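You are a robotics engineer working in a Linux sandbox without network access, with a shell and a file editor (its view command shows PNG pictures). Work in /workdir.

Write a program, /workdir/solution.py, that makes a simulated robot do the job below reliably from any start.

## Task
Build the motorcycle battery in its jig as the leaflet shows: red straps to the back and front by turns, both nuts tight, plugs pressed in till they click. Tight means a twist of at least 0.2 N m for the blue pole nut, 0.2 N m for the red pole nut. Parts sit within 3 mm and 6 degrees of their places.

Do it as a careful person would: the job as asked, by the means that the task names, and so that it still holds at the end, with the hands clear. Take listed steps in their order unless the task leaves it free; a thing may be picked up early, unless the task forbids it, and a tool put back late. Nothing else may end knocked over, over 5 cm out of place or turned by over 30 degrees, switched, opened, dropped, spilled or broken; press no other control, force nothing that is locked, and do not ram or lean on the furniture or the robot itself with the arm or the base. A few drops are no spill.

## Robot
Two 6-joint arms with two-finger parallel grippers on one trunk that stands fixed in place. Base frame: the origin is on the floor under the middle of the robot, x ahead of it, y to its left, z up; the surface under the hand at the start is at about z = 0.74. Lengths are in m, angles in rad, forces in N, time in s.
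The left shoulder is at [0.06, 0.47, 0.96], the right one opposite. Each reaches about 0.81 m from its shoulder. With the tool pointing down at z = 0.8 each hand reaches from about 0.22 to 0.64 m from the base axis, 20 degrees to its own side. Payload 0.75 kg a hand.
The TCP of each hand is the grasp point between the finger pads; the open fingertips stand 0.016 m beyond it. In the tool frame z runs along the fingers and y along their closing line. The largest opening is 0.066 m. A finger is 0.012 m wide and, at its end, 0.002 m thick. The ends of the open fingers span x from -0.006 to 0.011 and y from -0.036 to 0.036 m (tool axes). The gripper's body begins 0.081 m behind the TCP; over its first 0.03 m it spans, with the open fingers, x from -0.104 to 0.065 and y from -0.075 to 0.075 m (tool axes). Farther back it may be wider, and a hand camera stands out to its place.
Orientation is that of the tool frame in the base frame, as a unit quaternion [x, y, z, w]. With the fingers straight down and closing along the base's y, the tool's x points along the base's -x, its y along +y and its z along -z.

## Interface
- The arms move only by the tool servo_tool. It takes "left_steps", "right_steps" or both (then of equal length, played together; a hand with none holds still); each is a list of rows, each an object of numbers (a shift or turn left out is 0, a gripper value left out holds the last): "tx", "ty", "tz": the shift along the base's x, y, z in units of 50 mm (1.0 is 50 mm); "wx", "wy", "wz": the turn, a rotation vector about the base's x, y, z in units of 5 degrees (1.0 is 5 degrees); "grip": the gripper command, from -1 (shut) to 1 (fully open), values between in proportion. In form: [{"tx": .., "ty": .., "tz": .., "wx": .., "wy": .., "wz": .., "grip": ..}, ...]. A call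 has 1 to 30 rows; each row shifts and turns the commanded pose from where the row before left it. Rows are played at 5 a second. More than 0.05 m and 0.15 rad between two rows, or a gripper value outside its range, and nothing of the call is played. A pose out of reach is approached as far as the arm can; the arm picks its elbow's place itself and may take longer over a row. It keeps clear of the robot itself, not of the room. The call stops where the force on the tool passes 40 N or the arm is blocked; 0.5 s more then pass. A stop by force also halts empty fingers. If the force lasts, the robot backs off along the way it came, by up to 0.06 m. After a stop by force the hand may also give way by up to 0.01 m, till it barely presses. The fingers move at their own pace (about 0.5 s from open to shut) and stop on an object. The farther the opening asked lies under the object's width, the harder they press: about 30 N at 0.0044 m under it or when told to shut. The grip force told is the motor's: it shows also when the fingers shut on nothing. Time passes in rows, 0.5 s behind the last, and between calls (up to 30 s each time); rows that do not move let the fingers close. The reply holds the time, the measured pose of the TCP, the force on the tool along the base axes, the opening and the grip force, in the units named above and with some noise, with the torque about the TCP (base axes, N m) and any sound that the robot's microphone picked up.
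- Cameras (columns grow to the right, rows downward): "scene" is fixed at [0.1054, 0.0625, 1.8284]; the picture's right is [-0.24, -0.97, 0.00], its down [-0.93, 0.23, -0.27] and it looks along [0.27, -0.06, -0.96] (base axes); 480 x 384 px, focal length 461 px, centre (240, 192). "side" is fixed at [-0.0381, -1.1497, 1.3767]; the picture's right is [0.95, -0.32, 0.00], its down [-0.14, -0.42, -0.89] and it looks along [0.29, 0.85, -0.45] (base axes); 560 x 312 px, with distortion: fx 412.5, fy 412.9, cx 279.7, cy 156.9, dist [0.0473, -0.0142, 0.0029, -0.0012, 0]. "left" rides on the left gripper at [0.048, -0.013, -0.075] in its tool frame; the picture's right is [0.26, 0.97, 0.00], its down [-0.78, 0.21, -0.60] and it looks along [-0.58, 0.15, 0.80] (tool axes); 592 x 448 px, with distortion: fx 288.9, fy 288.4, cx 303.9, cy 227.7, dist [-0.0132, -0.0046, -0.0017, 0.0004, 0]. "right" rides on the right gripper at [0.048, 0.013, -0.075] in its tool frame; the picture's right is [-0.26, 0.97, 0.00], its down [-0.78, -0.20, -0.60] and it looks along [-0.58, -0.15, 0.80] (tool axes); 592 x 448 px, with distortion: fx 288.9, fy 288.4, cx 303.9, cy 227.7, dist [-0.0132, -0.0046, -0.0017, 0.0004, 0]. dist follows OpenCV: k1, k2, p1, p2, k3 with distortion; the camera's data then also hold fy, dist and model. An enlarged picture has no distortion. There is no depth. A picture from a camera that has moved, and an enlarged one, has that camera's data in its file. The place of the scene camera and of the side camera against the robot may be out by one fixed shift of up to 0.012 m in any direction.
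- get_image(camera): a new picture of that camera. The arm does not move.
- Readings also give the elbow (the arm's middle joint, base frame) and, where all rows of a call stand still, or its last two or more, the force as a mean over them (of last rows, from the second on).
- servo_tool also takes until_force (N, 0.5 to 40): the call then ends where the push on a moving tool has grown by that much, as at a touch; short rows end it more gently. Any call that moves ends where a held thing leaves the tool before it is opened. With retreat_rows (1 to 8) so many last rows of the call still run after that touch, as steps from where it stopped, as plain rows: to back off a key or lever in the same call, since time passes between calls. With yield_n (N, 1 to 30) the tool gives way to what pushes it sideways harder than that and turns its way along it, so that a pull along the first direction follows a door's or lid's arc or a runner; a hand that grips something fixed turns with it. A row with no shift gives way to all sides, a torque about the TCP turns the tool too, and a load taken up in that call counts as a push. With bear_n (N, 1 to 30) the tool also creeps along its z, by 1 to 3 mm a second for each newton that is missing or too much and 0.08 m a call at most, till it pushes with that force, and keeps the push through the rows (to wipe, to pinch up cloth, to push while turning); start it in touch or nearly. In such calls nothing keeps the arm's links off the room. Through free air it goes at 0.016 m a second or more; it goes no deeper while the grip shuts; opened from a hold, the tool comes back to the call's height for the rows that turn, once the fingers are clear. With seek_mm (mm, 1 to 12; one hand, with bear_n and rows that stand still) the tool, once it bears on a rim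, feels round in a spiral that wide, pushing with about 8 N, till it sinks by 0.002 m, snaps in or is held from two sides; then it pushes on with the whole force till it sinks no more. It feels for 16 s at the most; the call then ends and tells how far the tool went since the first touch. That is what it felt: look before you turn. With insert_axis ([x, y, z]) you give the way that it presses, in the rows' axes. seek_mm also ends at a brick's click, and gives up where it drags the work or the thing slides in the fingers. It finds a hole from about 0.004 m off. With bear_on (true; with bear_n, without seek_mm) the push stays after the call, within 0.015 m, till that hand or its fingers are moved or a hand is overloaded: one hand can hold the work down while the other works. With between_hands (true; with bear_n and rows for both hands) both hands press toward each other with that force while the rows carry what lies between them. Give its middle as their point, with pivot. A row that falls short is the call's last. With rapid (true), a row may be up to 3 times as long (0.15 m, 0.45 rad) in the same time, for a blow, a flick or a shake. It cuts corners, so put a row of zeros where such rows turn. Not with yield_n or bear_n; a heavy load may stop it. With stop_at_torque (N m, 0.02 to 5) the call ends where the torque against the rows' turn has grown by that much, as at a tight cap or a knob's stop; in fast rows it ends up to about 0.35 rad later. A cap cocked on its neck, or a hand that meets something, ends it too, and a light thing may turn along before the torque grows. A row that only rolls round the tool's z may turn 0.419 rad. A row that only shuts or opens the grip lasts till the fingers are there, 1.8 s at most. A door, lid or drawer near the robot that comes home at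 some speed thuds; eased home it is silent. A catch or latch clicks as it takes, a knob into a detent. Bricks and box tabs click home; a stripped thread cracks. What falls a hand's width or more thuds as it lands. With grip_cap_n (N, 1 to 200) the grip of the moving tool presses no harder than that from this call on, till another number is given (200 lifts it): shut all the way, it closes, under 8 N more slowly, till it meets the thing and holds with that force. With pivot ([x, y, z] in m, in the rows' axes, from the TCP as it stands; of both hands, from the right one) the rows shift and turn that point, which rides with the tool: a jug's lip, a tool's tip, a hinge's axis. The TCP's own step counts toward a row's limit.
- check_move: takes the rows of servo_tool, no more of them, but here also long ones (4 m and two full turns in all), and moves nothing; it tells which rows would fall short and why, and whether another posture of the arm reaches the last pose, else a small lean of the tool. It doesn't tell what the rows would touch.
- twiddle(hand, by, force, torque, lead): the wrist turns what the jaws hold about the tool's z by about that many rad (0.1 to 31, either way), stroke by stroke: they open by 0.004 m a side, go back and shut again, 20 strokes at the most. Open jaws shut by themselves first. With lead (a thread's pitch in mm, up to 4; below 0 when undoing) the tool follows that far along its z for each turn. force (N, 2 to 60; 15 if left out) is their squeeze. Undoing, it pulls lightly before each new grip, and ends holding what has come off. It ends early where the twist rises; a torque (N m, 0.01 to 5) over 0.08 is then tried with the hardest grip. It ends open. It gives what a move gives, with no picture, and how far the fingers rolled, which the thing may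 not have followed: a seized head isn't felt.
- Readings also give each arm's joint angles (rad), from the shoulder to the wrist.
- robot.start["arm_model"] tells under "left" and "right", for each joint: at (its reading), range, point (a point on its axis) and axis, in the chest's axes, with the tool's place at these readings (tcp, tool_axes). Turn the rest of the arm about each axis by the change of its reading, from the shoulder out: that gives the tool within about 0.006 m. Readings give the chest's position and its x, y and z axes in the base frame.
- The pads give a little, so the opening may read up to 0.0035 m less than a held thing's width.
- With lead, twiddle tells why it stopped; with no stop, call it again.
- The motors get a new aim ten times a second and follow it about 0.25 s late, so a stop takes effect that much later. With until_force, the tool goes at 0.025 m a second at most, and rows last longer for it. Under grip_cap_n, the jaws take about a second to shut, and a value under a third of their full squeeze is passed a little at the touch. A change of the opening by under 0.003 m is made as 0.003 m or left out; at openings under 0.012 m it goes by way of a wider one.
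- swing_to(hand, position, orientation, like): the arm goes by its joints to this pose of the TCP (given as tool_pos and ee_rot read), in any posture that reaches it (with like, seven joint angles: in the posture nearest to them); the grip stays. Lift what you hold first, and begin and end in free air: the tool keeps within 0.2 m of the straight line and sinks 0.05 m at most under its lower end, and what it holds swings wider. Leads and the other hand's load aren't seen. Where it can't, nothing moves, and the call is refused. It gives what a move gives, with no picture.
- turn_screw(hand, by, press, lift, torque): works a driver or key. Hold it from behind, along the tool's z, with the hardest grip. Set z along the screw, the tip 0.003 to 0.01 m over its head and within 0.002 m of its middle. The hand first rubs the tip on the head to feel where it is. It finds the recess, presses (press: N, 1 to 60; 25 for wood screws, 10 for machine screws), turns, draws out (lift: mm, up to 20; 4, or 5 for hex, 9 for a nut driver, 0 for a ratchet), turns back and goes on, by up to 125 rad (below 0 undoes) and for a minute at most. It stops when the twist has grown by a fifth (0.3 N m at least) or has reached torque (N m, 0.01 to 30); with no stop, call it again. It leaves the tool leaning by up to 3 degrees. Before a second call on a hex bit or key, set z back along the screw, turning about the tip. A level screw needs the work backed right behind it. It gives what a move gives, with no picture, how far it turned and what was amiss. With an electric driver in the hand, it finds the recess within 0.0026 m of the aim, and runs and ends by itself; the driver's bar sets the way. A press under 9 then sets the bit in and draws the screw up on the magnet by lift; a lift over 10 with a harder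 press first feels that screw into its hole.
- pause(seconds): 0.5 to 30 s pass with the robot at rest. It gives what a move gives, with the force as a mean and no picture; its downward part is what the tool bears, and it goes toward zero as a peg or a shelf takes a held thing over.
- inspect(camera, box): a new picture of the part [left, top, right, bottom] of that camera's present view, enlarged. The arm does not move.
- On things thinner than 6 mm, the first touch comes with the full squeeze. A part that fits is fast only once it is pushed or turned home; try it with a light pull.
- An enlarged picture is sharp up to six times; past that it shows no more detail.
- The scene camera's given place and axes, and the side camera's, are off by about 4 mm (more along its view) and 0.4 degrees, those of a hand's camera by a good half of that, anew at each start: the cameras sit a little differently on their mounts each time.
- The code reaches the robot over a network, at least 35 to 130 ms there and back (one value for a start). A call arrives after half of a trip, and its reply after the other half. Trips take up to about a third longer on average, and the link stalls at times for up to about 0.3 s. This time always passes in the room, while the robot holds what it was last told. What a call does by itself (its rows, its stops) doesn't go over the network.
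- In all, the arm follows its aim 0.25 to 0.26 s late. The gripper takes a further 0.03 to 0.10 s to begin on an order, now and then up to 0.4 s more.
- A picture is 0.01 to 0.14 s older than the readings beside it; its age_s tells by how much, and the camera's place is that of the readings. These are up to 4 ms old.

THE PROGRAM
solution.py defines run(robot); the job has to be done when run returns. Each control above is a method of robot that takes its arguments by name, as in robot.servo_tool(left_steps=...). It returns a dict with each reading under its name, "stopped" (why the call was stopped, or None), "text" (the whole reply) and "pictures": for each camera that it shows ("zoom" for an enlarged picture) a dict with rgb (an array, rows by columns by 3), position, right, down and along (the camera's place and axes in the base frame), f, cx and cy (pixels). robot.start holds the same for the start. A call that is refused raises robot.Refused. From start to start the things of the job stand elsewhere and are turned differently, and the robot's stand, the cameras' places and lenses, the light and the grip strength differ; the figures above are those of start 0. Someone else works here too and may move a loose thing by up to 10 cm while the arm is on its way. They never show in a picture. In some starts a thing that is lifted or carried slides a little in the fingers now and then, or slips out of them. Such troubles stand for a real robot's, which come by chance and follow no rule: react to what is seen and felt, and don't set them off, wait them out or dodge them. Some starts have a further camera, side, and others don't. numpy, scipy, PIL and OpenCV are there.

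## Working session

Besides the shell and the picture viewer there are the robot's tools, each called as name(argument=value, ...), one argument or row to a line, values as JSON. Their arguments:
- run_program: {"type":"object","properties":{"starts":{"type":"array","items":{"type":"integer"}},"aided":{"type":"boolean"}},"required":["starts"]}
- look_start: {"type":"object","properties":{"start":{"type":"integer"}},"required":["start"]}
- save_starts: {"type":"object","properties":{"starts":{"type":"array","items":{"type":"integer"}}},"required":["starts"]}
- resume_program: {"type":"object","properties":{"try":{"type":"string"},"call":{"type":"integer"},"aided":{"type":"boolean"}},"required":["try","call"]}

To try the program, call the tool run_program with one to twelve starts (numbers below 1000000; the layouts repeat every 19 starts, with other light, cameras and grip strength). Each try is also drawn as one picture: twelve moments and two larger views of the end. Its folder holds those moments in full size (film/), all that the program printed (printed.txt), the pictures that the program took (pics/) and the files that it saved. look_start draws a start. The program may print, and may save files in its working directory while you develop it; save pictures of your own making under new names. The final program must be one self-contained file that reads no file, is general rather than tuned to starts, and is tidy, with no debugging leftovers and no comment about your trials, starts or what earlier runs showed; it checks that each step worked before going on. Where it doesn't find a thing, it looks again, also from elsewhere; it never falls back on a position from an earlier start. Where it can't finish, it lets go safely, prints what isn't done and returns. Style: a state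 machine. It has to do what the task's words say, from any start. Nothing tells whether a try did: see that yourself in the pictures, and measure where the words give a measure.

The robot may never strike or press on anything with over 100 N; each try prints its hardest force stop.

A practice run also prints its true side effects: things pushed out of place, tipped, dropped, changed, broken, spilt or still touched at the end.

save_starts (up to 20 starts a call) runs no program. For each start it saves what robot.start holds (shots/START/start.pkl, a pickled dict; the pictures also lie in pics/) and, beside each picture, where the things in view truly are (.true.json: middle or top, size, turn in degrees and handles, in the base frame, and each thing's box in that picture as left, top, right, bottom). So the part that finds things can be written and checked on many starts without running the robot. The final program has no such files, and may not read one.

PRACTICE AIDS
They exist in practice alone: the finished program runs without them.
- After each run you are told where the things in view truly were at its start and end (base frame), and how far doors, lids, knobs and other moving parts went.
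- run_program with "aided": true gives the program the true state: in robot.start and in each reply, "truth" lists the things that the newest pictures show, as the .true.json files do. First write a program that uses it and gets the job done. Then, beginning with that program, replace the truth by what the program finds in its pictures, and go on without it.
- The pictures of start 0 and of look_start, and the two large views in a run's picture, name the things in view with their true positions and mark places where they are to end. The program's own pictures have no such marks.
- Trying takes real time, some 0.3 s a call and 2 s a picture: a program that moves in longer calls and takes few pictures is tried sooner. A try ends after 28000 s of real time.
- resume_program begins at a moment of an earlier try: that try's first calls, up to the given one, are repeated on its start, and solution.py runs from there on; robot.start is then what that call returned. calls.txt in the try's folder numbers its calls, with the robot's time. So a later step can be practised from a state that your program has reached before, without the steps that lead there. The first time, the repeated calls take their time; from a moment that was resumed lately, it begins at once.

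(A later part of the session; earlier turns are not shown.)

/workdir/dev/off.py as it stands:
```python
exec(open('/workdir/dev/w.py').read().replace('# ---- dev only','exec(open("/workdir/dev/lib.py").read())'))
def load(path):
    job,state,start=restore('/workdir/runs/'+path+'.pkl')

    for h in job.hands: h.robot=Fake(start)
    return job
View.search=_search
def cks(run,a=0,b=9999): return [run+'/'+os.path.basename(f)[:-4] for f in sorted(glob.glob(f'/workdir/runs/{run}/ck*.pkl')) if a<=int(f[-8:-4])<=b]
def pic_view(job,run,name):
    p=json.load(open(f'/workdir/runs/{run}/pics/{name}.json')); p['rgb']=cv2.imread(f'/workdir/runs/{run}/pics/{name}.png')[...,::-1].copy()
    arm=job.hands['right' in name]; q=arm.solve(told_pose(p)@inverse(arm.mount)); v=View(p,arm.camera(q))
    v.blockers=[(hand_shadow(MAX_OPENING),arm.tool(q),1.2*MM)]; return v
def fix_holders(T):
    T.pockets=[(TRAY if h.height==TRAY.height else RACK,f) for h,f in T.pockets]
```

```bash
cd /workdir; cat src/s3_vision.py src/s4_models.py
```

```text
# ---------------------------------------------------------------- matching shapes to pictures

ANY, BRIGHT, DARK, RED, BLUE, YELLOW, GREEN, NOT_BLUE = range(8)

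PAD = 80            # pixels of empty border around a picture that is searched
CLEAR = 0.05        # the merit of a patch of colour that the light alone does not make

# score: the share of a shape's edges that is found; evidence also grows with their number.
Fit = namedtuple('Fit', 'pose score evidence information')


def channels(rgb):
    """What is higher inside an edge of each kind than outside it."""
    r, g, b = rgb[..., 0], rgb[..., 1], rgb[..., 2]
    total = r + g + b + 0.2
    light = 0.35 * np.log(total)
    blue = (b - r) / total
    return np.stack([light, light, -light, (r - np.maximum(g, b)) / total, blue,
                     1.3 * (0.65 * r + 0.35 * g - b) / total, (2 * g - r - b) / total, -blue], -1)


class Shape:
    """Points on the edges of a thing, and the solids with which it hides them.

    A row holds a point, the edge's direction, the way into the thing, the kind of edge and
    two face normals: the edge shows where just one of those faces is turned to the eye.
    A round thing has a spin: how far it may have to be turned about its axis to fit.
    """

    def __init__(self, *placed):
        self.rows = np.zeros((0, 16))
        self.solids = []
        self.spin = None
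        for shape, pose in placed:
            rows = shape.rows.copy()
            rows[:, :3] = apply(pose, rows[:, :3])
            for k in (3, 6, 10, 13):
                rows[:, k:k + 3] = rows[:, k:k + 3] @ pose[:3, :3].T
            self.rows = np.r_[self.rows, rows]
            self.solids += [(solid, back @ np.linalg.inv(pose)) for solid, back in shape.solids]

    def add(self, solid):
        self.solids.append((solid, np.eye(4)))

    def line(self, a, b, inward, kind, count, faces=(UP, -UP)):
        a, b = np.array(a, float), np.array(b, float)
        t = (np.arange(count)[:, None] + 1) / (count + 1)
        rest = np.r_[unit(b - a), inward, kind, faces[0], faces[1]]
        self.rows = np.r_[self.rows, np.c_[a + (b - a) * t, np.tile(rest, (count, 1))]]

    def rectangle(self, x, y, z, kind, counts):
        for k in (0, 1):
            self.line((x[0], y[k], z), (x[1], y[k], z), (0, 1 - 2 * k, 0), kind, counts[0])
            self.line((x[k], y[0], z), (x[k], y[1], z), (1 - 2 * k, 0, 0), kind, counts[1])

    def circle(self, centre, radius, kind, count=20, axes=np.eye(3)):
        for d in polygon(0, 0, 0, 1, count) @ axes.T:
            along = np.cross(axes[:, 2], d) * MM
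            self.line(centre + radius * d - along, centre + radius * d + along, -d, kind, 1)

    def outline(self, layers, kind, around=1, upward=3):
        """The silhouette of a convex body given as polygons, one above the other."""
        layers = np.array(layers)
        ahead = np.roll(layers, -1, 1)
        sides = unit(np.cross(ahead[:-1] - layers[:-1], layers[1:] - layers[:-1]))
        ends = np.broadcast_to(UP, sides[:1].shape)
        faces = np.r_[-ends, sides, ends]
        around = np.broadcast_to(around, layers.shape[1])
        upward = np.broadcast_to(upward, len(sides))
        for i, j in np.ndindex(layers.shape[:2]):
            pair = faces[i, j], faces[i + 1, j]
            self.line(layers[i, j], ahead[i, j], -pair[0] - pair[1], kind, around[j], pair)
            if i < len(sides):
                pair = sides[i, j - 1], sides[i, j]
                self.line(layers[i, j], layers[i + 1, j], -pair[0] - pair[1], kind, upward[i], pair)

    def body(self, layers, kind, around=1, upward=3):
        self.outline(layers, kind, around, upward)
        self.add(Solid(layers))

    def cloud(self):
        return np.concatenate([apply(inverse(back), solid.cloud()) for solid, back in self.solids])

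    def hides(self, points, eye, margin):
        hidden = np.zeros(len(points), bool)
        for solid, back in self.solids:
            hidden |= solid.hides(apply(back, points), apply(back, eye), margin)
        return hidden


class View:
    """One picture, freed of distortion, with its camera's pose in the world."""

    def __init__(self, picture, camera=None):
        self.focal = np.array([picture['f'], picture.get('fy', picture['f'])])
        self.centre = np.array([picture['cx'], picture['cy']]) - 0.5
        rgb = picture['rgb']
        if 'dist' in picture:
            matrix = np.r_[np.c_[np.diag(self.focal), self.centre], [[0, 0, 1]]]
            rgb = cv2.undistort(rgb, matrix, np.array(picture['dist'], float))
        self.image = rgb.astype(np.float32) / 255
        self.size = np.array(rgb.shape[1::-1])
        self.camera = told_pose(picture) if camera is None else camera
        self.blockers = []
        self.known_slopes = {}

    def pixels(self, points):
        X = apply(inverse(self.camera), points)
        return X[..., :2] / np.maximum(X[..., 2:], 1e-4) * self.focal + self.centre

    def scale(self, point):
        """Pixels to the metre at a point."""
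        return self.focal[0] / np.linalg.norm(point - self.camera[:3, 3])

    def on_level(self, pixels, z):
        """Where the rays through these pixels meet the level z."""
        flat = (np.asarray(pixels) - self.centre) / self.focal
        rays = np.concatenate([flat, np.ones_like(flat[..., :1])], -1) @ self.camera[:3, :3].T
        return self.camera[:3, 3] + rays * (z - self.camera[2, 3]) / rays[..., 2:]

    def sees(self, points, border=4):
        u = self.pixels(points)
        seen = ((u > border) & (u < self.size - 1 - border)).all(-1)
        for shape, pose, margin in self.blockers:
            back = inverse(pose)
            seen[seen] = ~shape.hides(apply(back, points[seen]), apply(back, self.camera[:3, 3]), margin)
        return seen

    def showing(self, shape, pose):
        """Which of the shape's edge points can be seen."""
        eye = apply(inverse(pose), self.camera[:3, 3])
        rows = shape.rows
        toward = unit(eye - rows[:, :3])
        shown = (toward * rows[:, 10:13]).sum(1) * (toward * rows[:, 13:16]).sum(1) < 0
        shown[shown] = self.sees(apply(pose, rows[shown, :3]))
        shown[shown] = ~shape.hides((rows[:, :3] + 0.7 * MM * toward)[shown], eye, -0.2 * MM)
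        return shown

    def normals(self, rows, pose):
        u, along, inside = (self.pixels(apply(pose, rows[:, :3] + 1e-4 * d))
                            for d in (0, rows[:, 3:6], rows[:, 6:9]))
        across = unit(along - u)[:, ::-1] * (-1, 1)
        return u, across * np.where((across * (inside - u)).sum(1) < 0, -1, 1)[:, None]

    def match(self, u, across, kinds, reach):
        """For each point the distance to the likeliest edge across it, and that edge's weight."""
        steps = np.arange(-np.ceil(reach) - 4, np.ceil(reach) + 5)
        profile = 0
        for aside in (-1.5, 0, 1.5):
            at = (u + aside * across[:, ::-1] * (-1, 1))[:, None] + across[:, None] * steps[:, None]
            profile += cv2.remap(self.image, np.float32(at), None, cv2.INTER_LINEAR,
                                 borderMode=cv2.BORDER_REPLICATE) / 3
        slopes = gaussian_filter1d(channels(profile), 0.9, axis=1, order=1, mode='nearest')
        slopes[..., ANY] = np.sqrt(slopes[..., ANY] ** 2 + 0.5 * (slopes[..., [RED, BLUE, GREEN]] ** 2).sum(-1))
        each = np.arange(len(u))
        g = slopes[each, :, kinds]
        peaks = (g >= np.roll(g, 1, 1)) & (g > np.roll(g, -1, 1)) & (g > 0.004) & (np.abs(steps) <= reach + 1)
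        merit = peaks * np.sqrt(np.clip(g, 0, 0.06)) * np.exp(-(steps / reach) ** 2)
        best = np.clip(merit.argmax(1), 1, len(steps) - 2)
        a, b, c = (g[each, best + k] for k in (-1, 0, 1))
        distance = steps[best] + np.clip(0.5 * (a - c) / np.minimum(a - 2 * b + c, -1e-9), -1, 1)
        return distance, peaks[each, best] * np.clip(b / 0.02, 0, 1)

    def washed_out(self, u, across):
        """Whether the picture is overexposed on both sides of each point, so that no edge can show there."""
        at = np.float32(u[:, None] + across[:, None] * np.array([[-1.5], [1.5]]))
        return (cv2.remap(self.image, at, None, cv2.INTER_LINEAR).mean(-1) > 0.95).all(1)

    def jacobian(self, rows, pose, across):
        """Pixels across each edge for a twist of the thing in its own axes."""
        T = inverse(self.camera) @ pose
        X = apply(T, rows[:, :3])
        scaled = across * self.focal / X[:, 2:]
        g = np.c_[scaled, -(scaled * X[:, :2]).sum(1) / X[:, 2]] @ T[:3, :3]
        return np.c_[g, np.cross(rows[:, :3], g)]

    def fit(self, shape, expected, covariance, pose):
        """Pulls the shape onto the picture's edges, beginning at a pose."""
        blur = float(np.clip(self.scale(pose[:3, 3]) / 4000, 1, 2))
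        prior = np.linalg.inv(covariance + 1e-12 * np.eye(6))
        if shape.spin is not None:
            prior = block_diag(np.linalg.inv(covariance[:5, :5]), (shape.spin + 1e-4) ** -2)
        for turn, reach in enumerate(blur * np.array([8, 6, 4, 3, 2, 2])):
            if turn in (0, 2):
                rows = shape.rows[self.showing(shape, pose)]
            if len(rows) < 10:
                return Fit(expected, 0.0, -np.inf, np.zeros((6, 6)))
            u, across = self.normals(rows, pose)
            distance, weight = self.match(u, across, rows[:, 9].astype(int), reach)
            J = self.jacobian(rows, pose, across)
            pull = prior @ untwist(inverse(expected) @ pose)
            step = np.zeros(6)
            for width in (reach, reach / 2, max(0.6 * blur, reach / 4)):
                w = 0.3 * weight / (1 + ((distance - J @ step) / width) ** 2) ** 2 / blur ** 2
                information = J.T @ (J * w[:, None])
                step = np.linalg.solve(information + prior, J.T @ (w * distance) - pull)
            pose = pose @ twist(step)
        hits = (weight * np.exp(-((distance - J @ step) / blur) ** 2))[~self.washed_out(u, across)]
        if shape.spin is not None:
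            pose = pose @ frame(R=rot_z(-untwist(inverse(expected) @ pose)[5]))
        return Fit(pose, hits.sum() / max(len(hits), len(rows) / 2), (hits - 0.3).sum(), information)

    def slopes(self, cell):
        """The slopes of each channel, down and to the right, in the picture made so many times smaller."""
        if cell not in self.known_slopes:
            small = channels(cv2.GaussianBlur(self.image, (0, 0), max(1.0, 0.7 * cell))[::cell, ::cell])
            self.known_slopes[cell] = [np.pad(g.transpose(2, 0, 1), ((0, 0), (PAD, PAD), (PAD, PAD)))
                                       for g in np.gradient(small, axis=(0, 1))]
        return self.known_slopes[cell]

    def guesses(self, shape, pose, reach, rolls, scales):
        """The merits and poses at which the shape, shifted in the picture by up to reach pixels, meets most edges."""
        rows = shape.rows[self.showing(shape, pose)]
        count = len(rows)
        if count < 10:
            return []
        rows = rows[::count // 300 + 1]
        kinds = rows[:, 9].astype(int)
        u, across = self.normals(rows, pose)
        cell = max(1, round(reach / 16))
        m = int(reach / cell) + 1
        down, right = (sliding_window_view(g, (2 * m + 1,) * 2, (1, 2)) for g in self.slopes(cell))
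        middle = u.mean(0)
        X = apply(inverse(self.camera) @ pose, rows[:, :3].mean(0))
        found = []
        for roll, scale in itertools.product(rolls, scales):
            R = rot_z(roll)[:2, :2]
            x, y = np.round(((u - middle) @ R.T * scale + middle) / cell).astype(int).T + PAD - m
            nx, ny = np.float32(R @ across.T)[..., None, None]
            slope = nx * right[kinds, y, x] + ny * down[kinds, y, x]
            slope[kinds == ANY] = np.abs(slope[kinds == ANY])
            merit = (np.clip(slope, -0.01, 0.03).mean(0) - 0.004) * np.sqrt(count)
            peaks = np.argwhere(merit == cv2.dilate(merit, np.ones((5, 5))))
            for y, x in sorted(peaks, key=lambda peak: -merit[tuple(peak)])[:3]:
                ray = unit(np.r_[X[:2] / X[2] + cell * np.array([x - m, y - m]) / self.focal, 1])
                change = frame(R=rot(np.cross(unit(X), ray))) @ frame(X * (1 / scale - 1), rot(unit(X) * roll))
                found.append((merit[y, x], self.camera @ change @ inverse(self.camera) @ pose))
        return found

    def search(self, shape, poses, covariance, reach, rolls=(0,), scales=(1,), count=3):
        """The best fit within reach, in metres, of any of some poses."""
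        guesses = [(merit, pose, start) for pose in poses for merit, start in
                   self.guesses(shape, pose, reach * self.scale(apply(pose, shape.rows[:, :3].mean(0))), rolls, scales)]
        starts = [guess[1:] for guess in sorted(guesses, key=lambda guess: -guess[0])[:count]]
        return max((self.fit(shape, pose, covariance, start @ frame(R=rot_z(spin)))
                    for pose, start in starts + [(poses[0], poses[0])] for spin in {0, shape.spin or 0}),
                   key=lambda fit: fit.evidence)

    def patches(self, colour, size, known):
        """The middles and merits of patches of a colour that are about so many pixels across, the best first.

        What some known clouds of points cover is left out.
        """
        r, g, b = np.moveaxis(self.image, -1, 0)
        tint = {RED: r - np.maximum(g, b) - np.maximum(g - b, 0), GREEN: g - np.maximum(r, b),
                BLUE: b - np.maximum(r, g), YELLOW: np.minimum(r, g) - b - np.abs(r - g) / 2}[colour]
        tint /= r + g + b + 0.2
        for cloud in known:
            cv2.fillConvexPoly(tint, cv2.convexHull(np.int32(np.clip(self.pixels(cloud), -1, self.size))), 0)
        near = cv2.GaussianBlur(tint, (0, 0), size / 4)
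        merit = np.minimum(near, near - cv2.GaussianBlur(tint, (0, 0), size))
        peaks = np.argwhere((merit == cv2.dilate(merit, np.ones((int(size) | 1,) * 2))) & (merit > 0.02))
        return sorted(((peak[::-1], merit[tuple(peak)]) for peak in peaks), key=lambda patch: -patch[1])


def told_pose(picture):
    u, _, v = np.linalg.svd(np.c_[picture['right'], picture['down'], picture['along']])
    return frame(picture['position'], u @ v)


# ---------------------------------------------------------------- what things look like

FINGERTIP = np.array([3.3, 0, 15.6]) * MM       # middle of the fingers' ends, in the tool's axes

# The case stands on the table with its front toward -x and the minus end toward +y.
CASE_X, CASE_Y, RIM, CASE_FLOOR = 36.75 * MM, 70.25 * MM, 107.5 * MM, 10.5 * MM
JIG_X, JIG_Y, JIG_TOP = 59.5 * MM, 99.5 * MM, 6 * MM
CELL_Y = (2.5 - np.arange(6)) * 23 * MM
JIG_BLOCKS = [box((-0.024, end * CASE_Y, 0), (0.024, end * (CASE_Y + 0.013), 0.026)) for end in (-1, 1)] + [
    box((side * CASE_X, y - 0.011, 0), (side * (CASE_X + 0.013), y + 0.011, 0.026))
    for side in (-1, 1) for y in (-0.043, 0.043)]


@functools.lru_cache(32)
def finger_solids(*openings):
    """The room that each finger takes up on its way between some openings."""
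    sections = ((15.6, -1.6, 8.3, 0, 1.6), (-32, -19, 20, 4, 24), (-50, -27, 27, 5, 26), (-80, -18, 18, 8, 26))
    return [Solid([(x * MM, side * (opening / 2 + y * MM), z * MM) for opening in openings
                   for z, x0, x1, y0, y1 in sections for x in (x0, x1) for y in (y0, y1)])
            for side in (-1, 1)]


def hand_shape(opening):
    """The outline of the fingertips as the hand's own camera sees it."""
    shape = Shape()
    for side in (-1, 1):
        back, front, outer, back_up, outer_up = (
            (x * MM, side * (opening / 2 + y * MM), z * MM) for x, y, z in
            ((-1.6, 0, 15.6), (8.3, 0, 15.6), (8.3, 1.6, 15.6), (-11.6, 2.7, -13), (11.3, 9.9, -1.1)))
        shape.line(back, front, (0, side, -1), DARK, 10)
        shape.line(back, back_up, (0, side, 0), DARK, 16)
        shape.line(outer, outer_up, (-1, 0, 0), DARK, 12)
    return shape


def hand_shadow(opening):
    shape = Shape()
    for solid in finger_solids(opening):
        shape.add(solid)
    return shape


def case_shape():
    shape = Shape()
    shape.rectangle((-CASE_X, CASE_X), (-CASE_Y, CASE_Y), RIM, BRIGHT, (24, 46))
    for y in CELL_Y:
        shape.rectangle((-34.25 * MM, 34.25 * MM), (y - 10.25 * MM, y + 10.25 * MM), RIM, DARK, (14, 4))
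    for x, y in itertools.product((-CASE_X, CASE_X), (-CASE_Y, CASE_Y)):
        shape.line((x, y, 0.032), (x, y, RIM), (-x, -y, 0), ANY, 20)
    shape.rectangle((-JIG_X, JIG_X), (-JIG_Y, JIG_Y), JIG_TOP, BRIGHT, (30, 50))
    for y, kind in ((53.5 * MM, BLUE), (-53.5 * MM, RED)):
        shape.circle(np.array([-CASE_X, y, 80.3 * MM]), 9.5 * MM, kind, 16, rot_y(np.pi / 2))
    shape.add(box((-CASE_X, -CASE_Y, 0), (CASE_X, CASE_Y, RIM)))
    shape.add(box((-JIG_X, -JIG_Y, 0), (JIG_X, JIG_Y, JIG_TOP)))
    for block in JIG_BLOCKS:
        shape.add(block)
    return shape


# Every part has its origin in the middle of its foot. A group has its red strap toward +x.
STRAP_X, POST_TOP = 19 * MM, 141 * MM


def post_shape():
    """The brass end of a post, with the origin in its top."""
    shape = Shape()
    shape.body([polygon(0, 0, z * MM, r * MM, 20) for z, r in ((-13, 4), (-1.5, 4), (0, 3.1))], YELLOW, 1, (10, 1))
    shape.circle(np.zeros(3), 3.1 * MM, ANY, 12)
    return shape


def group_shape(post):
    """Post is +1 for one on the red strap, -1 for one on the grey strap, 0 for none."""
    shape = Shape((post_shape(), frame((post * STRAP_X, 0, POST_TOP)))) if post else Shape()
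    shape.body([oblong((-32.8, 32.8), (-6.7, 6.7), z) * MM for z in (0, 90)], BLUE, (14, 0, 14, 0), 18)
    for y in ((-9, -7.3), (7.3, 9)):
        shape.body([oblong((-31, 31), y, z) * MM for z in (0, 87)], NOT_BLUE, (16, 0, 16, 0), 18)
    for side, lug in ((1, 5), (-1, 9)):
        layers = [oblong((side * 19 - 5.7 + c, side * 19 + 5.7 - c), (c - 7.7, 7.7 - c), z) * MM
                  for z, c in ((96.6, 0), (107, 0), (108, 1))]
        shape.outline(layers, RED if side > 0 else ANY, 5, (4, 0))
        shape.add(Solid(layers))
        shape.add(box(np.array([side * 19 - 5, -lug, 86]) * MM, np.array([side * 19 + 5, lug, 97]) * MM))
    if post:
        shape.circle(np.array([post * STRAP_X, 0, 110 * MM]), 7.5 * MM, BRIGHT)
        shape.add(column(post * STRAP_X, 0, 7.5 * MM, 108 * MM, 110 * MM))
        shape.add(column(post * STRAP_X, 0, 4 * MM, 110 * MM, 128 * MM))
    return shape


COVER_TOP, RIDGE_TOP, RIDGE_X = 24 * MM, 36 * MM, 21 * MM
UNDER_COVER = box((-40.5 * MM, -74 * MM, 0), (40.5 * MM, 74 * MM, RIM))


def cover_shape():
    """It lies as on the case: the ridge toward +x, the minus end toward +y."""
    shape = Shape()
    shape.body([oblong((-40.5, 40.5), (-74, 74), z) * MM for z in (0, 24)], DARK, (14, 24, 14, 24), 4)
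    shape.rectangle((8 * MM, 34 * MM), (-74 * MM, 74 * MM), RIDGE_TOP, ANY, (4, 24))
    shape.add(box((8 * MM, -74 * MM, COVER_TOP), (34 * MM, 74 * MM, RIDGE_TOP)))
    for y in CELL_Y:
        shape.circle(np.array([RIDGE_X, y, RIDGE_TOP]), 5.2 * MM, DARK, 14)
    for end, kind in ((1, BLUE), (-1, RED)):
        shape.circle(np.array([-STRAP_X, end * CELL_Y[0], COVER_TOP]), 5.15 * MM, DARK, 14)
        shape.circle(np.array([-STRAP_X, end * 34.4 * MM, COVER_TOP]), 9 * MM, kind)
    return shape


def ring_shape(radius, bore, height, kind):
    shape = Shape()
    shape.body([polygon(0, 0, z * MM, radius * MM, 32) for z in (0, height)], kind, 1, 4)
    for z in (0, height):
        shape.circle(z * MM * UP, radius * MM, ANY, 24)
        shape.circle(z * MM * UP, bore * MM, DARK, 24)
    return shape


def nut_shape(kind):
    """A twelve-sided head on a round collar."""
    shape = Shape()
    head = [polygon(0, 0, z * MM, 12.5 * MM, 12) @ rot_z(15 * DEG) for z in (4, 15)]
    shape.body(head, kind, 3, 4)
    shape.body([polygon(0, 0, z * MM, 8 * MM) for z in (0, 6)], ANY, 1, 3)
    for a, b in zip(head[1], np.roll(head[1], -1, 0)):
        shape.line(a, b, -(a + b) * (1, 1, 0), ANY, 3)
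    shape.circle(np.zeros(3), 8 * MM, ANY, 24)
    for z in (0, 15):
        shape.circle(z * MM * UP, 4.2 * MM, DARK, 24)
    return shape


def plug_shape():
    shape = Shape()
    shape.body([polygon(0, 0, z * MM, r * MM, 32) for z, r in ((11, 8.8), (23.2, 8.8), (24, 8))], YELLOW, 1, (6, 0))
    shape.body([polygon(0, 0, z * MM, r * MM, 16) for z, r in ((0, 3.3), (3, 4.8), (14, 4.8))], ANY, 1, (2, 6))
    for z, radius, count in ((24, 8, 24), (11, 8.8, 24), (0, 3.3, 12)):
        shape.circle(z * MM * UP, radius * MM, ANY, count)
    return shape


def leaflet_shape():
    """The origin is in the middle of its lower edge."""
    corners = np.array([(0, -210, 2), (0, 210, 2), (156, 210, 270), (156, -210, 270)]) * MM
    face = unit(np.array([-270, 0, 156]))
    shape = Shape()
    for a, b in zip(corners, np.roll(corners, -1, 0)):
        shape.line(a, b, corners.mean(0) - (a + b) / 2, BRIGHT, 40, (face, -face))
    shape.add(Solid([corners, corners * (1, 1, 0) + (0.002, 0, 0)]))
    return shape


CASE, LEAFLET, POST = case_shape(), leaflet_shape(), post_shape()

# What a part is supplied in: its foot's height there, and about that foot the holder and what hides the part.
Holder = namedtuple('Holder', 'height solid screen')
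RACK = Holder(6 * MM, box((-0.04, -0.024, -0.006), (0.04, 0.024, 0.026)),
              box((-0.04, -0.011, -0.006), (0.04, 0.011, 0.07)))
TRAY = Holder(7 * MM, box((-0.02, -0.02, -0.007), (0.02, 0.02, 0.0105)),
              box((-0.02, -0.02, -0.007), (0.02, 0.02, 0.01)))


class Grip:
    """Where the fingertips take a part and how wide it is there; sizes are in mm and angles in degrees.

    turns and slides: the ways in which a hand may hold it; squeeze: the force in N; pad: where, across
    the fingertip, it is held; swings: whether the part swings upright when it is held lightly there;
    by_ends: whether the fingers close along the part's upright axis.
    """

    def __init__(self, point, width, turns=range(0, 360, 15), slides=(0,), squeeze=200, pad=3.3, swings=False,
                 by_ends=False):
        self.point, self.width, self.squeeze = np.array(point) * MM, width * MM, squeeze
        self.holds = np.array(list(itertools.product(turns, slides))) * (DEG, MM)
        self.pad = np.r_[pad * MM, FINGERTIP[1:]]
        self.swings, self.by_ends = swings, by_ends

    def grasp(self, turn, slide, lean):
        """The tool's pose in the part's axes.

        A leaning finger puts its lower corner to the point, and one that comes from the foot reaches past it.
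        """
        R = hand_axes(turn, lean) @ rot_z(self.by_ends * np.pi / 2)
        corner = (0 if self.by_ends else 7 if self.swings else 5) * MM * abs(np.sin(lean))
        past = 0 if self.swings else 7 * MM * max(0, abs(lean) / (45 * DEG) - 3)
        return frame(self.point + (0, slide, corner + past) + 4.5 * MM * R[:, 2] * (1, 1, 0) - R @ self.pad, R)


BY_STRAPS = Grip((0, 0, 94.5), 49.6, (90, -90), swings=True)
BY_PLATES = Grip((0, 0, 66), 18, (0, 180))
SHUT = Grip((0, 0, 0), 0)

# By how many degrees, and in how many directions, a part may be propped up.
LEANINGS = (22, 4), (45, 8), (67, 12), (90, 12)
ROUND_LEANINGS = [(tilt, 1) for tilt in (22, 45, 67, 112, 135, 157)]


class Kind:
    """A sort of part; sizes are in mm and angles in degrees.

    mark: the colour and place of a patch by which it is first noticed; sides: how it may lie, as
    turns from upright; spin: see Shape; repeats: shifts along its y after which it looks much the same;
    gives: its share, beside the pads', in the way that the fingers sink in.
    """

    def __init__(self, name, shape, grip, mark, sides=((0, 90, 0),), holder=None, spin=0, repeats=(), gives=0.0):
        self.name, self.shape, self.grip, self.round, self.gives = name, shape, grip, spin is not None, gives
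        self.colour, self.mark = mark[0], np.array(mark[1:]) * MM
        self.sure = 0.6 if self.round else 0.46        # the score from which a fit is trusted
        self.repeats = [frame((0, y * MM, 0)) for y in (0, *repeats)]
        self.cloud = shape.cloud()
        self.middle = (self.cloud.min(0) + self.cloud.max(0)) / 2
        self.rests = [np.eye(4)] + [self.laid(side) for side in sides]
        self.leanings = [self.laid(rot_z(a)[:, 1] * tilt)
                         for tilt, count in (ROUND_LEANINGS if self.round else LEANINGS)
                         for a in np.arange(count) * 2 * np.pi / count]
        self.end_grip = Grip(self.middle / MM, 2 * self.middle[2] / MM, squeeze=grip.squeeze, by_ends=True)
        self.holder, self.supplied = holder, Shape((shape, np.eye(4)))
        if holder:
            self.supplied.add(holder.screen)
        shape.spin = self.supplied.spin = spin * DEG if self.round else None

    def laid(self, turn):
        """The pose in which it touches the ground when it is turned from upright."""
        pose = frame(R=rot(np.array(turn) * DEG)) @ frame(-self.middle)
        return raised(pose, -apply(pose, self.cloud)[:, 2].min())

    def squashed(self, direction, sunk):
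        """Its shape between fingers that have sunk in by a share of its width, along a direction in its own axes."""
        if not self.gives:
            return self.shape
        strain = self.gives * sunk * (np.eye(3) - 4 * np.outer(direction, direction)) / 3
        shape = Shape((self.shape, turned_about(self.middle, np.eye(3) + strain)))
        shape.spin = self.shape.spin
        return shape

    def grip_at(self, pose):
        """A group that lies on its narrow side cannot be taken by its straps."""
        return BY_PLATES if self.grip is BY_STRAPS and abs(pose[2, 0]) > 0.7 else self.grip


MINUS, PLAIN, PLUS = (
    Kind(name, group_shape(post), BY_STRAPS, (RED, 19, 0, 104),
         ((90, 0, 0), (-90, 0, 0), (0, 90, 0), (0, -90, 0)), RACK, spin=None)
    for name, post in (('minus end group', -1), ('plate group', 0), ('plus end group', 1)))
COVER = Kind('cover', cover_shape(), Grip((21, 0, 26.5), 26, (90, -90), (0, 23, -23, 46, -46)),
             (RED, -19, -34.4, 24), (), spin=None, repeats=(23, -23, 46, -46, 69, -69, 92, -92))
SEAL = Kind('seal', ring_shape(10.5, 4.5, 8, GREEN), Grip((0, 0, 2), 21, squeeze=9), (GREEN, 0, 0, 4), gives=0.45)
BUSH = Kind('bush', ring_shape(8.5, 4.4, 9, YELLOW), Grip((0, 0, 2.5), 17), (YELLOW, 0, 0, 4.5))
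BLUE_NUT, RED_NUT = (
    Kind(name, nut_shape(colour), Grip((0, 0, 5), 24.2, pad=1), (colour, 0, 0, 10), ((0, 90, 0), (0, 180, 0)), spin=15)
    for name, colour in (('blue nut', BLUE), ('red nut', RED)))
PLUG = Kind('plug', plug_shape(), Grip((0, 0, 14.5), 17.6), (YELLOW, 0, 0, 17), ((0, 90, 0), (0, 180, 0)), TRAY)
GROUPS, RINGS, NUTS = (MINUS, PLAIN, PLUS), (SEAL, BUSH), (BLUE_NUT, RED_NUT)
KINDS = GROUPS + NUTS + (COVER, *RINGS, PLUG)


# ---------------------------------------------------------------- the leaflet's steps

COVER_SEAT = frame((0, 0, 101 * MM))
POST_END = CASE_FLOOR + POST_TOP
PITCH = 1.25 * MM
TIGHT = 0.33            # N m at the wrist, with a margin over what the leaflet asks
FIRM = 0.28             # this does as well if it is read several times, as when the fingers begin to slip

# seat: the part's place in the case's axes; entry: its height over the seat when it first meets
# what guides it; depth: how far it must sink from there to be in; catch: how far off it still goes in.
Step = namedtuple('Step', 'name kind seat entry depth catch')


def leaflet_steps(far_end):
    """The plugs go in from the far end of their row on, so that the hand never passes over one."""
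    steps = [Step(f'{kind.name} in cell {cell + 1}', kind,
                  frame((0, CELL_Y[cell], CASE_FLOOR), rot_z(cell % 2 * np.pi)), RIM - CASE_FLOOR, 6 * MM, 2 * MM)
             for kind, cell in ((MINUS, 0), (PLAIN, 2), (PLAIN, 4), (PLAIN, 1), (PLAIN, 3), (PLUS, 5))]
    steps.append(Step('cover', COVER, COVER_SEAT, 29 * MM, 6 * MM, 2 * MM))
    for kinds, height, depth in (((SEAL, SEAL), 125, 3.5), ((BUSH, BUSH), 133, 3.5), (NUTS, 142, 4)):
        steps += [Step(f'{kind.name} on the {pole} post', kind, frame((-STRAP_X, y, height * MM)),
                       POST_END - height * MM, depth * MM, 1.5 * MM)
                  for kind, pole, y in zip(kinds, ('minus', 'plus'), CELL_Y[[0, 5]])]
    return steps + [Step(f'plug in cell {cell + 1}', PLUG,
                         frame((RIDGE_X, CELL_Y[cell], 126 * MM)), 11 * MM, 5 * MM, 1.7 * MM)
                    for cell in np.argsort(-far_end * CELL_Y)]
```

```bash
cd /workdir; cat dev/w.py; cat dev/oval.py | head -40; cat dev/show.sh; ls runs | tail -40
```

```text
# ---- dev only
import resource, pickle, time, sys, re, glob, traceback
np.set_printoptions(precision=4, suppress=True, linewidth=200)
REC=[]; NPIC=[0]; LOG=[None]; JOB=[None]
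def note(*a):
    if LOG[0]: LOG[0].f.write('# '+' '.join(map(str,a))+'\n'); LOG[0].f.flush()
def mmdeg(d): return np.r_[np.round(d[:3]*1000,1),np.round(d[3:]/DEG,1)]
def draw(view,shape,pose):
    im=np.uint8(view.image*255); rows=shape.rows[view.showing(shape,pose)]
    for p in view.pixels(apply(pose,rows[:,:3])): cv2.circle(im,tuple(np.int32(np.round(p*16))),14,(255,0,255),-1,cv2.LINE_AA,4)
    return im
def short(t):
    for a,b in(('the force on the tool changed by as much as was asked','force'),("; the commanded pose now lies on the row's line, as far along as the tool got",''),(r' \((left|right) hand\)',''),('; the commanded pose is now the measured one','')): t=re.sub(a,b,t)
    return t[:400]
class Logged:
    def __init__(s,robot): s.r=robot; s.start=robot.start; s.Refused=robot.Refused; s.f=open('log.txt','w'); s.n=0; s.last=None; LOG[0]=s
    def __getattr__(s,name):
        def call(**k):
            s.n+=1
            rep=getattr(s.r,name)(**k)
            if 'truth' in rep and rep.get('pictures'): s.last=rep['truth']
            h='left' if 'left_steps' in k or k.get('hand')=='left' else 'right'
            kk=' '.join('%s=%s'%(a[:7],b) for a,b in k.items() if not a.endswith('_steps') and a!='pivot')
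            if h+'_steps' in k:
                rows=k[h+'_steps']; tot=[sum(r.get(a,0) for r in rows)*m for a,m in zip(('tx','ty','tz','wx','wy','wz'),(50,50,50,5,5,5))]
                kk+=' g%.2f'%rows[0]['grip'] if 'grip' in rows[0] else ' %dx%s'%(len(rows),np.round(tot,1).tolist())
                extra=short(' '.join(l for l in rep['text'].split('\n') if not l.startswith(('left_','right_','time_s','chest')) and 'joints allow' not in l))
                s.f.write('%d %.0f %s %s | %s F%s T%s o%.1f | %s | q%s\n'%(s.n,rep['time_s'],h[0],kk,np.round(np.array(rep[h+'_tool_pos'])*1000,1).tolist(),rep[h+'_contact_force'],rep[h+'_torque'][2],rep[h+'_opening']*1000,extra,rep[h+'_joint angles']))
                if 'crack' in extra or 'out of reach' in extra or 'blocked' in extra or '40' in extra: print('  !',s.n,extra[:150])
            s.f.flush()
            return rep
        return call
NAMES={MINUS:'minus end group',PLAIN:'small plate group',PLUS:'plus end group',COVER:'small battery cover',SEAL:'post seal',BUSH:'terminal bush',BLUE_NUT:'blue pole nut',RED_NUT:'red pole nut',PLUG:'filler plug'}
def true_of(kind,pose):
    T=[t for t in LOG[0].last or [] if t['name']==NAMES[kind]]; m=apply(pose,kind.middle)
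    if not T: return ''
    t=min(T,key=lambda t:np.linalg.norm(t['centre']-m)); return 'true %s tilt %s off %s'%(t['centre'],t['tilt'],np.round((m-t['centre'])*1000))
_search=View.search
def _logged_search(view,shape,poses,covariance,*a,**k):
    fit=_search(view,shape,poses,covariance,*a,**k)
    f=sys._getframe(1); who=f.f_code.co_name
    while who in('<genexpr>','refind'): f=f.f_back; who=f.f_code.co_name
    if who=='explanations' or who=='examine' and fit.score<0.5 or who in('sight_case','find_fingers') and fit.score>0.5: 
        if who not in('explanations','examine'): note(who,'%.2f'%fit.score,mmdeg(difference(fit.pose,poses[0])))
        return fit
    kind=([q for q in KINDS if shape in(q.shape,q.supplied)]+[SEAL if who=="inspect_hold" else None])[0]
    NPIC[0]+=1; t='%03d %s %s %.2f %d'%(NPIC[0],who,kind.name if kind else '',fit.score,max(fit.evidence,-99))
    note(t,mmdeg(difference(fit.pose,poses[0])),true_of(kind,fit.pose) if kind else '')
    im=draw(view,shape,fit.pose); cv2.putText(im,t,(4,18),0,0.7,(0,0,0),4); cv2.putText(im,t,(4,18),0,0.7,(255,255,0),2)
    cv2.imwrite('f%03d.jpg'%NPIC[0],im[...,::-1],[1,80])
    if not hasattr(view,'jpg'): view.jpg=cv2.imencode('.jpg',np.uint8(view.image*255+.5),[1,97,cv2.IMWRITE_JPEG_SAMPLING_FACTOR,cv2.IMWRITE_JPEG_SAMPLING_FACTOR_444])[1]
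    hand=JOB[0].move.arm if JOB[0] and JOB[0].move and JOB[0].move.arm else None
    REC.append(dict(tag=t,jpg=view.jpg,focal=view.focal,centre=view.centre,camera=view.camera,tool=hand and hand.tool(),opening=hand and hand.opening,expected=poses[0],covariance=covariance,pose=fit.pose))
    return fit
View.search=_logged_search
def _wrap(cls,name,show):
    old=getattr(cls,name)
    def new(self,*a,**k):
        r=old(self,*a,**k); note(name,show(self,r,*a)); return r
    setattr(cls,name,new)
_wrap(Hand,'tap',lambda s,r,t,st,i:'%s aim %s entry %.1f'%(np.round(r*1000,1),np.round((t-JOB[0].target)[:2,3]*1000,1),st.entry*1000))
_wrap(Hand,'push_home',lambda s,r,*a:'%.1f %s'%(r*1000,s.clicked))
_wrap(Hand,'push_till_click',lambda s,r,t:'%.1f %s'%(s.offset(t)[2]*1000,s.clicked))
_wrap(Hand,'reach_down',lambda s,r,t:'%s %s'%(r,np.round(s.offset(t)*1000,1)))
_wrap(Hand,'screw_on',lambda s,r,n,l,a,b,h:'%s lean %d %.1f..%.1f h %.1f'%(r,l/DEG,a,b,h*1000))
class Saver(pickle.Pickler):
    def persistent_id(s,o): return 'robot' if isinstance(o,Logged) else o.name if isinstance(o,Kind) else None
    def reducer_override(s,o):
        if isinstance(o,type) and o.__module__ not in sys.modules or isinstance(o,type) and globals().get(o.__name__) is o and o.__name__ in('Job','Hand','SceneCamera','Table','Part','Step','Move','State'): return eval,('0#'+o.__name__,)
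        return NotImplemented
class Loader(pickle.Unpickler):
    def persistent_load(s,i): return LOG[0] if i=='robot' else [k for k in KINDS if k.name==i][0]
    def find_class(s,m,n): return (lambda t:globals()[t[2:]]) if n=='eval' else super().find_class(m,n)
def checkpoint(job,state):
    r=LOG[0]; start=dict(r.start,pictures={h:dict(p,rgb=np.broadcast_to(np.uint8(0),p['rgb'].shape).shape) for h,p in r.start['pictures'].items()})
    with open('ck%04d.pkl'%r.n,'wb') as f: Saver(f).dump((r.n,start,job,state.name))
def restore(path):
    n,start,job,name=Loader(open(path,'rb')).load()
    for p in start['pictures'].values(): p['rgb']=np.zeros(p['rgb'],np.uint8)
    if LOG[0]: LOG[0].n=n; LOG[0].start=start
    return job,State[name],start
RESUME=None; STOP=None
def run(robot):
    robot=Logged(robot); t0=time.time(); counts=Counter()
    job,state=restore(RESUME)[:2] if RESUME else (Job(robot),State.FIND_FIXTURES); JOB[0]=job
    try:
        while state is not State.END:
            if state in(State.CHOOSE,State.SURVEY,State.TIGHTEN,State.FIT,State.CALIBRATE): checkpoint(job,state)
            if STOP and STOP(job,state): break
            if time.time()-t0>3300: print('DEV TIME LIMIT'); break
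            note('==',robot.n,state.name,job.steps[0].name if job.steps else '','%.0fs cpu %.0f %dMB'%(time.time()-t0,time.process_time(),resource.getrusage(0).ru_maxrss/1024)); was=state; counts[state.name]+=1
            try: state=getattr(job,state.name.lower())()
            except (Lost,Blocked) as e: note('raised',repr(e)); state=State.LOST if isinstance(e,Lost) else State.BLOCKED
            if was is State.CHOOSE and state in(State.PICK,State.PUSH): m=job.move; note('move',m.arm.name,'lean %d cost %.1f'%(m.lean/DEG,m.cost),m.last,'tilt %d'%(tilt_of(m.part.pose)/DEG),'ends'*m.grip.by_ends,'wide'*bool(m.gap>0.013),m.part.pose[:3,3],m.target[:3,3])
            if was is State.CALIBRATE:
                for a in job.hands: note(a.name,len(a.sightings),'rms',np.round(np.std([difference(c,a.camera(q)) for q,c,_ in a.sightings],0)*1000,2),np.round(a.lens[:3,3]*1000,1))
            if was is State.SURVEY: note('missing',{k.name:n for k,n in job.missing().items()})
    finally:
        pickle.dump(dict(rec=REC),open('data.pkl','wb')); print(dict(counts),'%.0f s'%(time.time()-t0))
_setback=Job.setback
def _logged_setback(s,what,state): note('SETBACK',what); s.setbacks+=1; return state
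Job.setback=_logged_setback
INJECT=None; DICE=np.random.default_rng()
_close_on=Hand.close_on; _servo=Hand.servo
def _inj_close(s,part,*a):
    ok=_close_on(s,part,*a); s.budget=INJECT(JOB[0],part) if ok and INJECT else None
    return ok
def _inj_servo(s,rows,**k):
    if s.part is not None and getattr(s,'budget',None) is not None:
        for i,r in enumerate(rows):
            s.budget-=0.05*np.linalg.norm([r.get(a,0) for a in('tx','ty','tz')])
            if s.budget<0:
                s.budget=None; rows=[dict(r) for r in rows[:i+2]]; rows[i]['grip']=min(1,2*(s.opening+0.005)/MAX_OPENING-1)
                _servo(s,rows,**k); _servo(s,[{'grip':-1}]); s.lag=np.zeros(6)
                note('DROP',s.part.kind.name,np.round(s.held_pose()[:3,3]-JOB[0].table.case[:3,3],3)); raise Lost
    return _servo(s,rows,**k)
Hand.close_on=_inj_close; Hand.servo=_inj_servo
_lost=Job.lost
def _logged_lost(job):
    hand,part=job.move.arm,job.move.part; r=_lost(job); p=part.pose[:3,3]
    v=look(job.scene,p*(1,1,0)+np.array([(-.16,-.16,.74),(.16,.16,.74),(-.16,.16,.74),(.16,-.16,.74)])); NPIC[0]+=1
    cv2.imwrite('f%03d.jpg'%NPIC[0],np.uint8(v.image*255)[...,::-1]); T=[t for t in LOG[0].last or [] if t['name']==NAMES[part.kind]]
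    T=sorted(T,key=lambda t:(t['tilt']<3,np.linalg.norm((t['centre']-p)[:2])))[:1]
    text='lost f%d '%NPIC[0]+' '.join('%s tilt %s'%(np.round(t['centre']-job.table.case[:3,3],3),t['tilt']) for t in T); note(text)
    return r
Job.lost=_logged_lost
exec(open('/workdir/dev/off.py').read())
def view_of(r):
    v=View.__new__(View); v.focal,v.centre,v.camera=r['focal'],r['centre'],r['camera']; v.image=cv2.imdecode(r['jpg'],1).astype(np.float32)/255
    v.size=np.array(v.image.shape[1::-1]); v.known_slopes={}; v.blockers=[(hand_shadow(r['opening']),r['tool'],1.2*MM)]; return v
def oval(a,b,c,d,ang):
    s=ring_shape(10.5,4.5,8,GREEN); s.spin=0
    R=rot_z(ang); p=s.rows[:,:3]@R; inner=np.hypot(p[:,0],p[:,1])<6*MM
    p=p*np.where(inner[:,None],(c,d,1),(a,b,1)); s.rows[:,:3]=p@R.T; return s
if __name__=='__main__':
  recs=[]
  for d in sorted(glob.glob('/workdir/runs/03[68]_*')):
    recs+=[(d[-12:],r) for r in pickle.load(open(d+'/data.pkl','rb'))['rec'] if 'inspect_hold seal' in r['tag']]
  print(len(recs))
  for ps in [(1,1,1,1),(.95,1.02,.95,1.02),(.92,1,.92,1),(.92,1.03,.92,1.03),(.92,1.06,.92,1.06),(.89,1.03,.89,1.03),(.89,1.06,.89,1.06),(.86,1.06,.86,1.06),(.92,1.03,1,1),(.92,1.03,.85,1.08)]:
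    S=[]
    for n,r in recs[::2]:
        v=view_of(r); e=r['expected']; d=(inverse(e)@r['tool'])[:3,1]
        S.append(v.search(oval(*ps,np.arctan2(d[1],d[0])),[e],r['covariance'],4*MM).score)
    print(ps,np.round([np.min(S),np.median(S),np.mean(S)],2),flush=True)
show () 
{ 
    awk -v a=$2 -v b=$3 '$1+0>=a && $1+0<=b && $1!="#"' runs/$1/log.txt | sed 's/| q\[.*//; s/, /,/g' | cut -c1-200
}
notes () 
{ 
    grep '^#' runs/$1/log.txt | grep -v ' examine \|sight_case\|find_fingers' | awk -v a=$2 -v b=$3 '$2=="=="{on=($3>=a && $3<=b)} on' | sed 's/  */ /g; s/^# //' | cut -c1-150
}
033_start40
033_start41
033_start42
033_start43
033_start44
033_start45
034_start46
034_start47
034_start48
034_start49
034_start50
034_start51
034_start52
034_start53
036_start49
036_start52
036_start55
036_start56
036_start57
036_start66
036_start69
036_start70
037_start57
038_start77
038_start78
038_start79
038_start80
038_start81
038_start82
038_start83
038_start84
039_start79
040_start76
040_start85
040_start86
040_start87
040_start88
040_start89
040_start91
040_start92
```

```bash
cd /workdir; sed -n 22,60p src/s8_job.py; ls runs/040_start87 | head; cat dev/sum.py; cat dev/off.py
```

```text
class Job:
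    """Each state is the method of its name, which gives the next state."""

    SETBACKS = 12           # allowed for any one step

    def __init__(self, robot):
        self.hands = [Hand(robot, 'left'), Hand(robot, 'right')]
        self.scene = SceneCamera(robot)
        self.random = np.random.default_rng(0)
        self.steps = leaflet_steps(1)       # those still to do
        self.table = None
        self.last_seen = None               # where to begin looking for what is missing
        self.move = None
        self.target = None                  # the present step's seat, as the working hand sees it
        self.felt_home = False
        self.setbacks = 0

    def setback(self, what, state):
        print(f'{self.steps[0].name}: {what}')
        self.setbacks += 1
        return state

    def missing(self):
        return (Counter(step.kind for step in self.steps)
                - Counter(part.kind for part in self.table.parts if not part.fitted))

    def forget(self, part):
        self.last_seen = part.pose[:3, 3]
        self.table.parts.remove(part)

    def make_way_for(self, hand):
        for other in self.hands:
            if other is not hand:
                other.park()

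    def goal(self, part):
        step = self.steps[0]
        return Stance(self.table, part, self.table.case @ step.seat, step.entry + 5 * MM, 6 * MM)

calls.txt
ck0005.pkl
ck0056.pkl
ck0101.pkl
ck0112.pkl
ck0124.pkl
ck0136.pkl
ck0149.pkl
ck0162.pkl
ck0171.pkl
"""one line per troubled step of some runs"""
import sys,re,glob
AB={'the part had to be pushed from where it lay':'PUSH','the part slipped from the fingers over its seat':'slipseat','the part slipped from the fingers':'slip','the part is not where it was':'gone','the fingers missed the part':'MISS','the part needs another hold':'rehold','no way to move the part':'NOWAY','no such part is in sight':'NOSIGHT','the hand did not get there':'BLOCK','the part is not home':'nothome','the part is not at its seat':'notseat','the part does not go in':'NOTIN','the part has slid too far in the fingers':'slid'}
for d in sorted(sum((glob.glob('/workdir/runs/'+a+'*') for a in sys.argv[1:]),[])):
    print(d[14:]); cur=None; ev=[]; n0=0
    def flush():
        if any(not e.startswith('>') for e in ev): print('  %s %s: %s'%(n0,cur,' '.join(ev)))
    for l in open(d+'/log.txt'):
        w=l.split()
        if w[0]!='#': continue
        if w[1]=='==':
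            name=' '.join(w[4:-4]); n=w[2]
            if name!=cur: flush(); cur,ev,n0=name,[],n
        elif w[1]=='SETBACK': t=' '.join(w[2:]); ev.append(AB.get(t,t))
        elif w[1]=='DROP': ev.append('D')
        elif w[1]=='SKIP': ev.append('***SKIP***')
        elif w[1]=='lost' and ev and 'tilt' in l: m=re.search(r'\[(.*)\] tilt (\d+)',l); ev.append('(%s t%s)'%(','.join('%d'%round(float(x)*1000) for x in m[1].split()),m[2]))
        elif w[1]=='move' and ev: m=re.search(r'(True|False) tilt (\d+)',l); ev.append('>%s:%s%s%s%s'%(n,m[2],'e'*('ends' in l),'w'*('wide' in l),'' if m[1]=='True' else 'r'))
        elif w[1]=='move': ev.append('>')
    flush()
exec(open('/workdir/dev/w.py').read().replace('# ---- dev only','exec(open("/workdir/dev/lib.py").read())'))
def load(path):
    job,state,start=restore('/workdir/runs/'+path+'.pkl')

    for h in job.hands: h.robot=Fake(start)
    return job
View.search=_search
def cks(run,a=0,b=9999): return [run+'/'+os.path.basename(f)[:-4] for f in sorted(glob.glob(f'/workdir/runs/{run}/ck*.pkl')) if a<=int(f[-8:-4])<=b]
def pic_view(job,run,name):
    p=json.load(open(f'/workdir/runs/{run}/pics/{name}.json')); p['rgb']=cv2.imread(f'/workdir/runs/{run}/pics/{name}.png')[...,::-1].copy()
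    arm=job.hands['right' in name]; q=arm.solve(told_pose(p)@inverse(arm.mount)); v=View(p,arm.camera(q))
    v.blockers=[(hand_shadow(MAX_OPENING),arm.tool(q),1.2*MM)]; return v
def fix_holders(T):
    T.pockets=[(TRAY if h.height==TRAY.height else RACK,f) for h,f in T.pockets]
```

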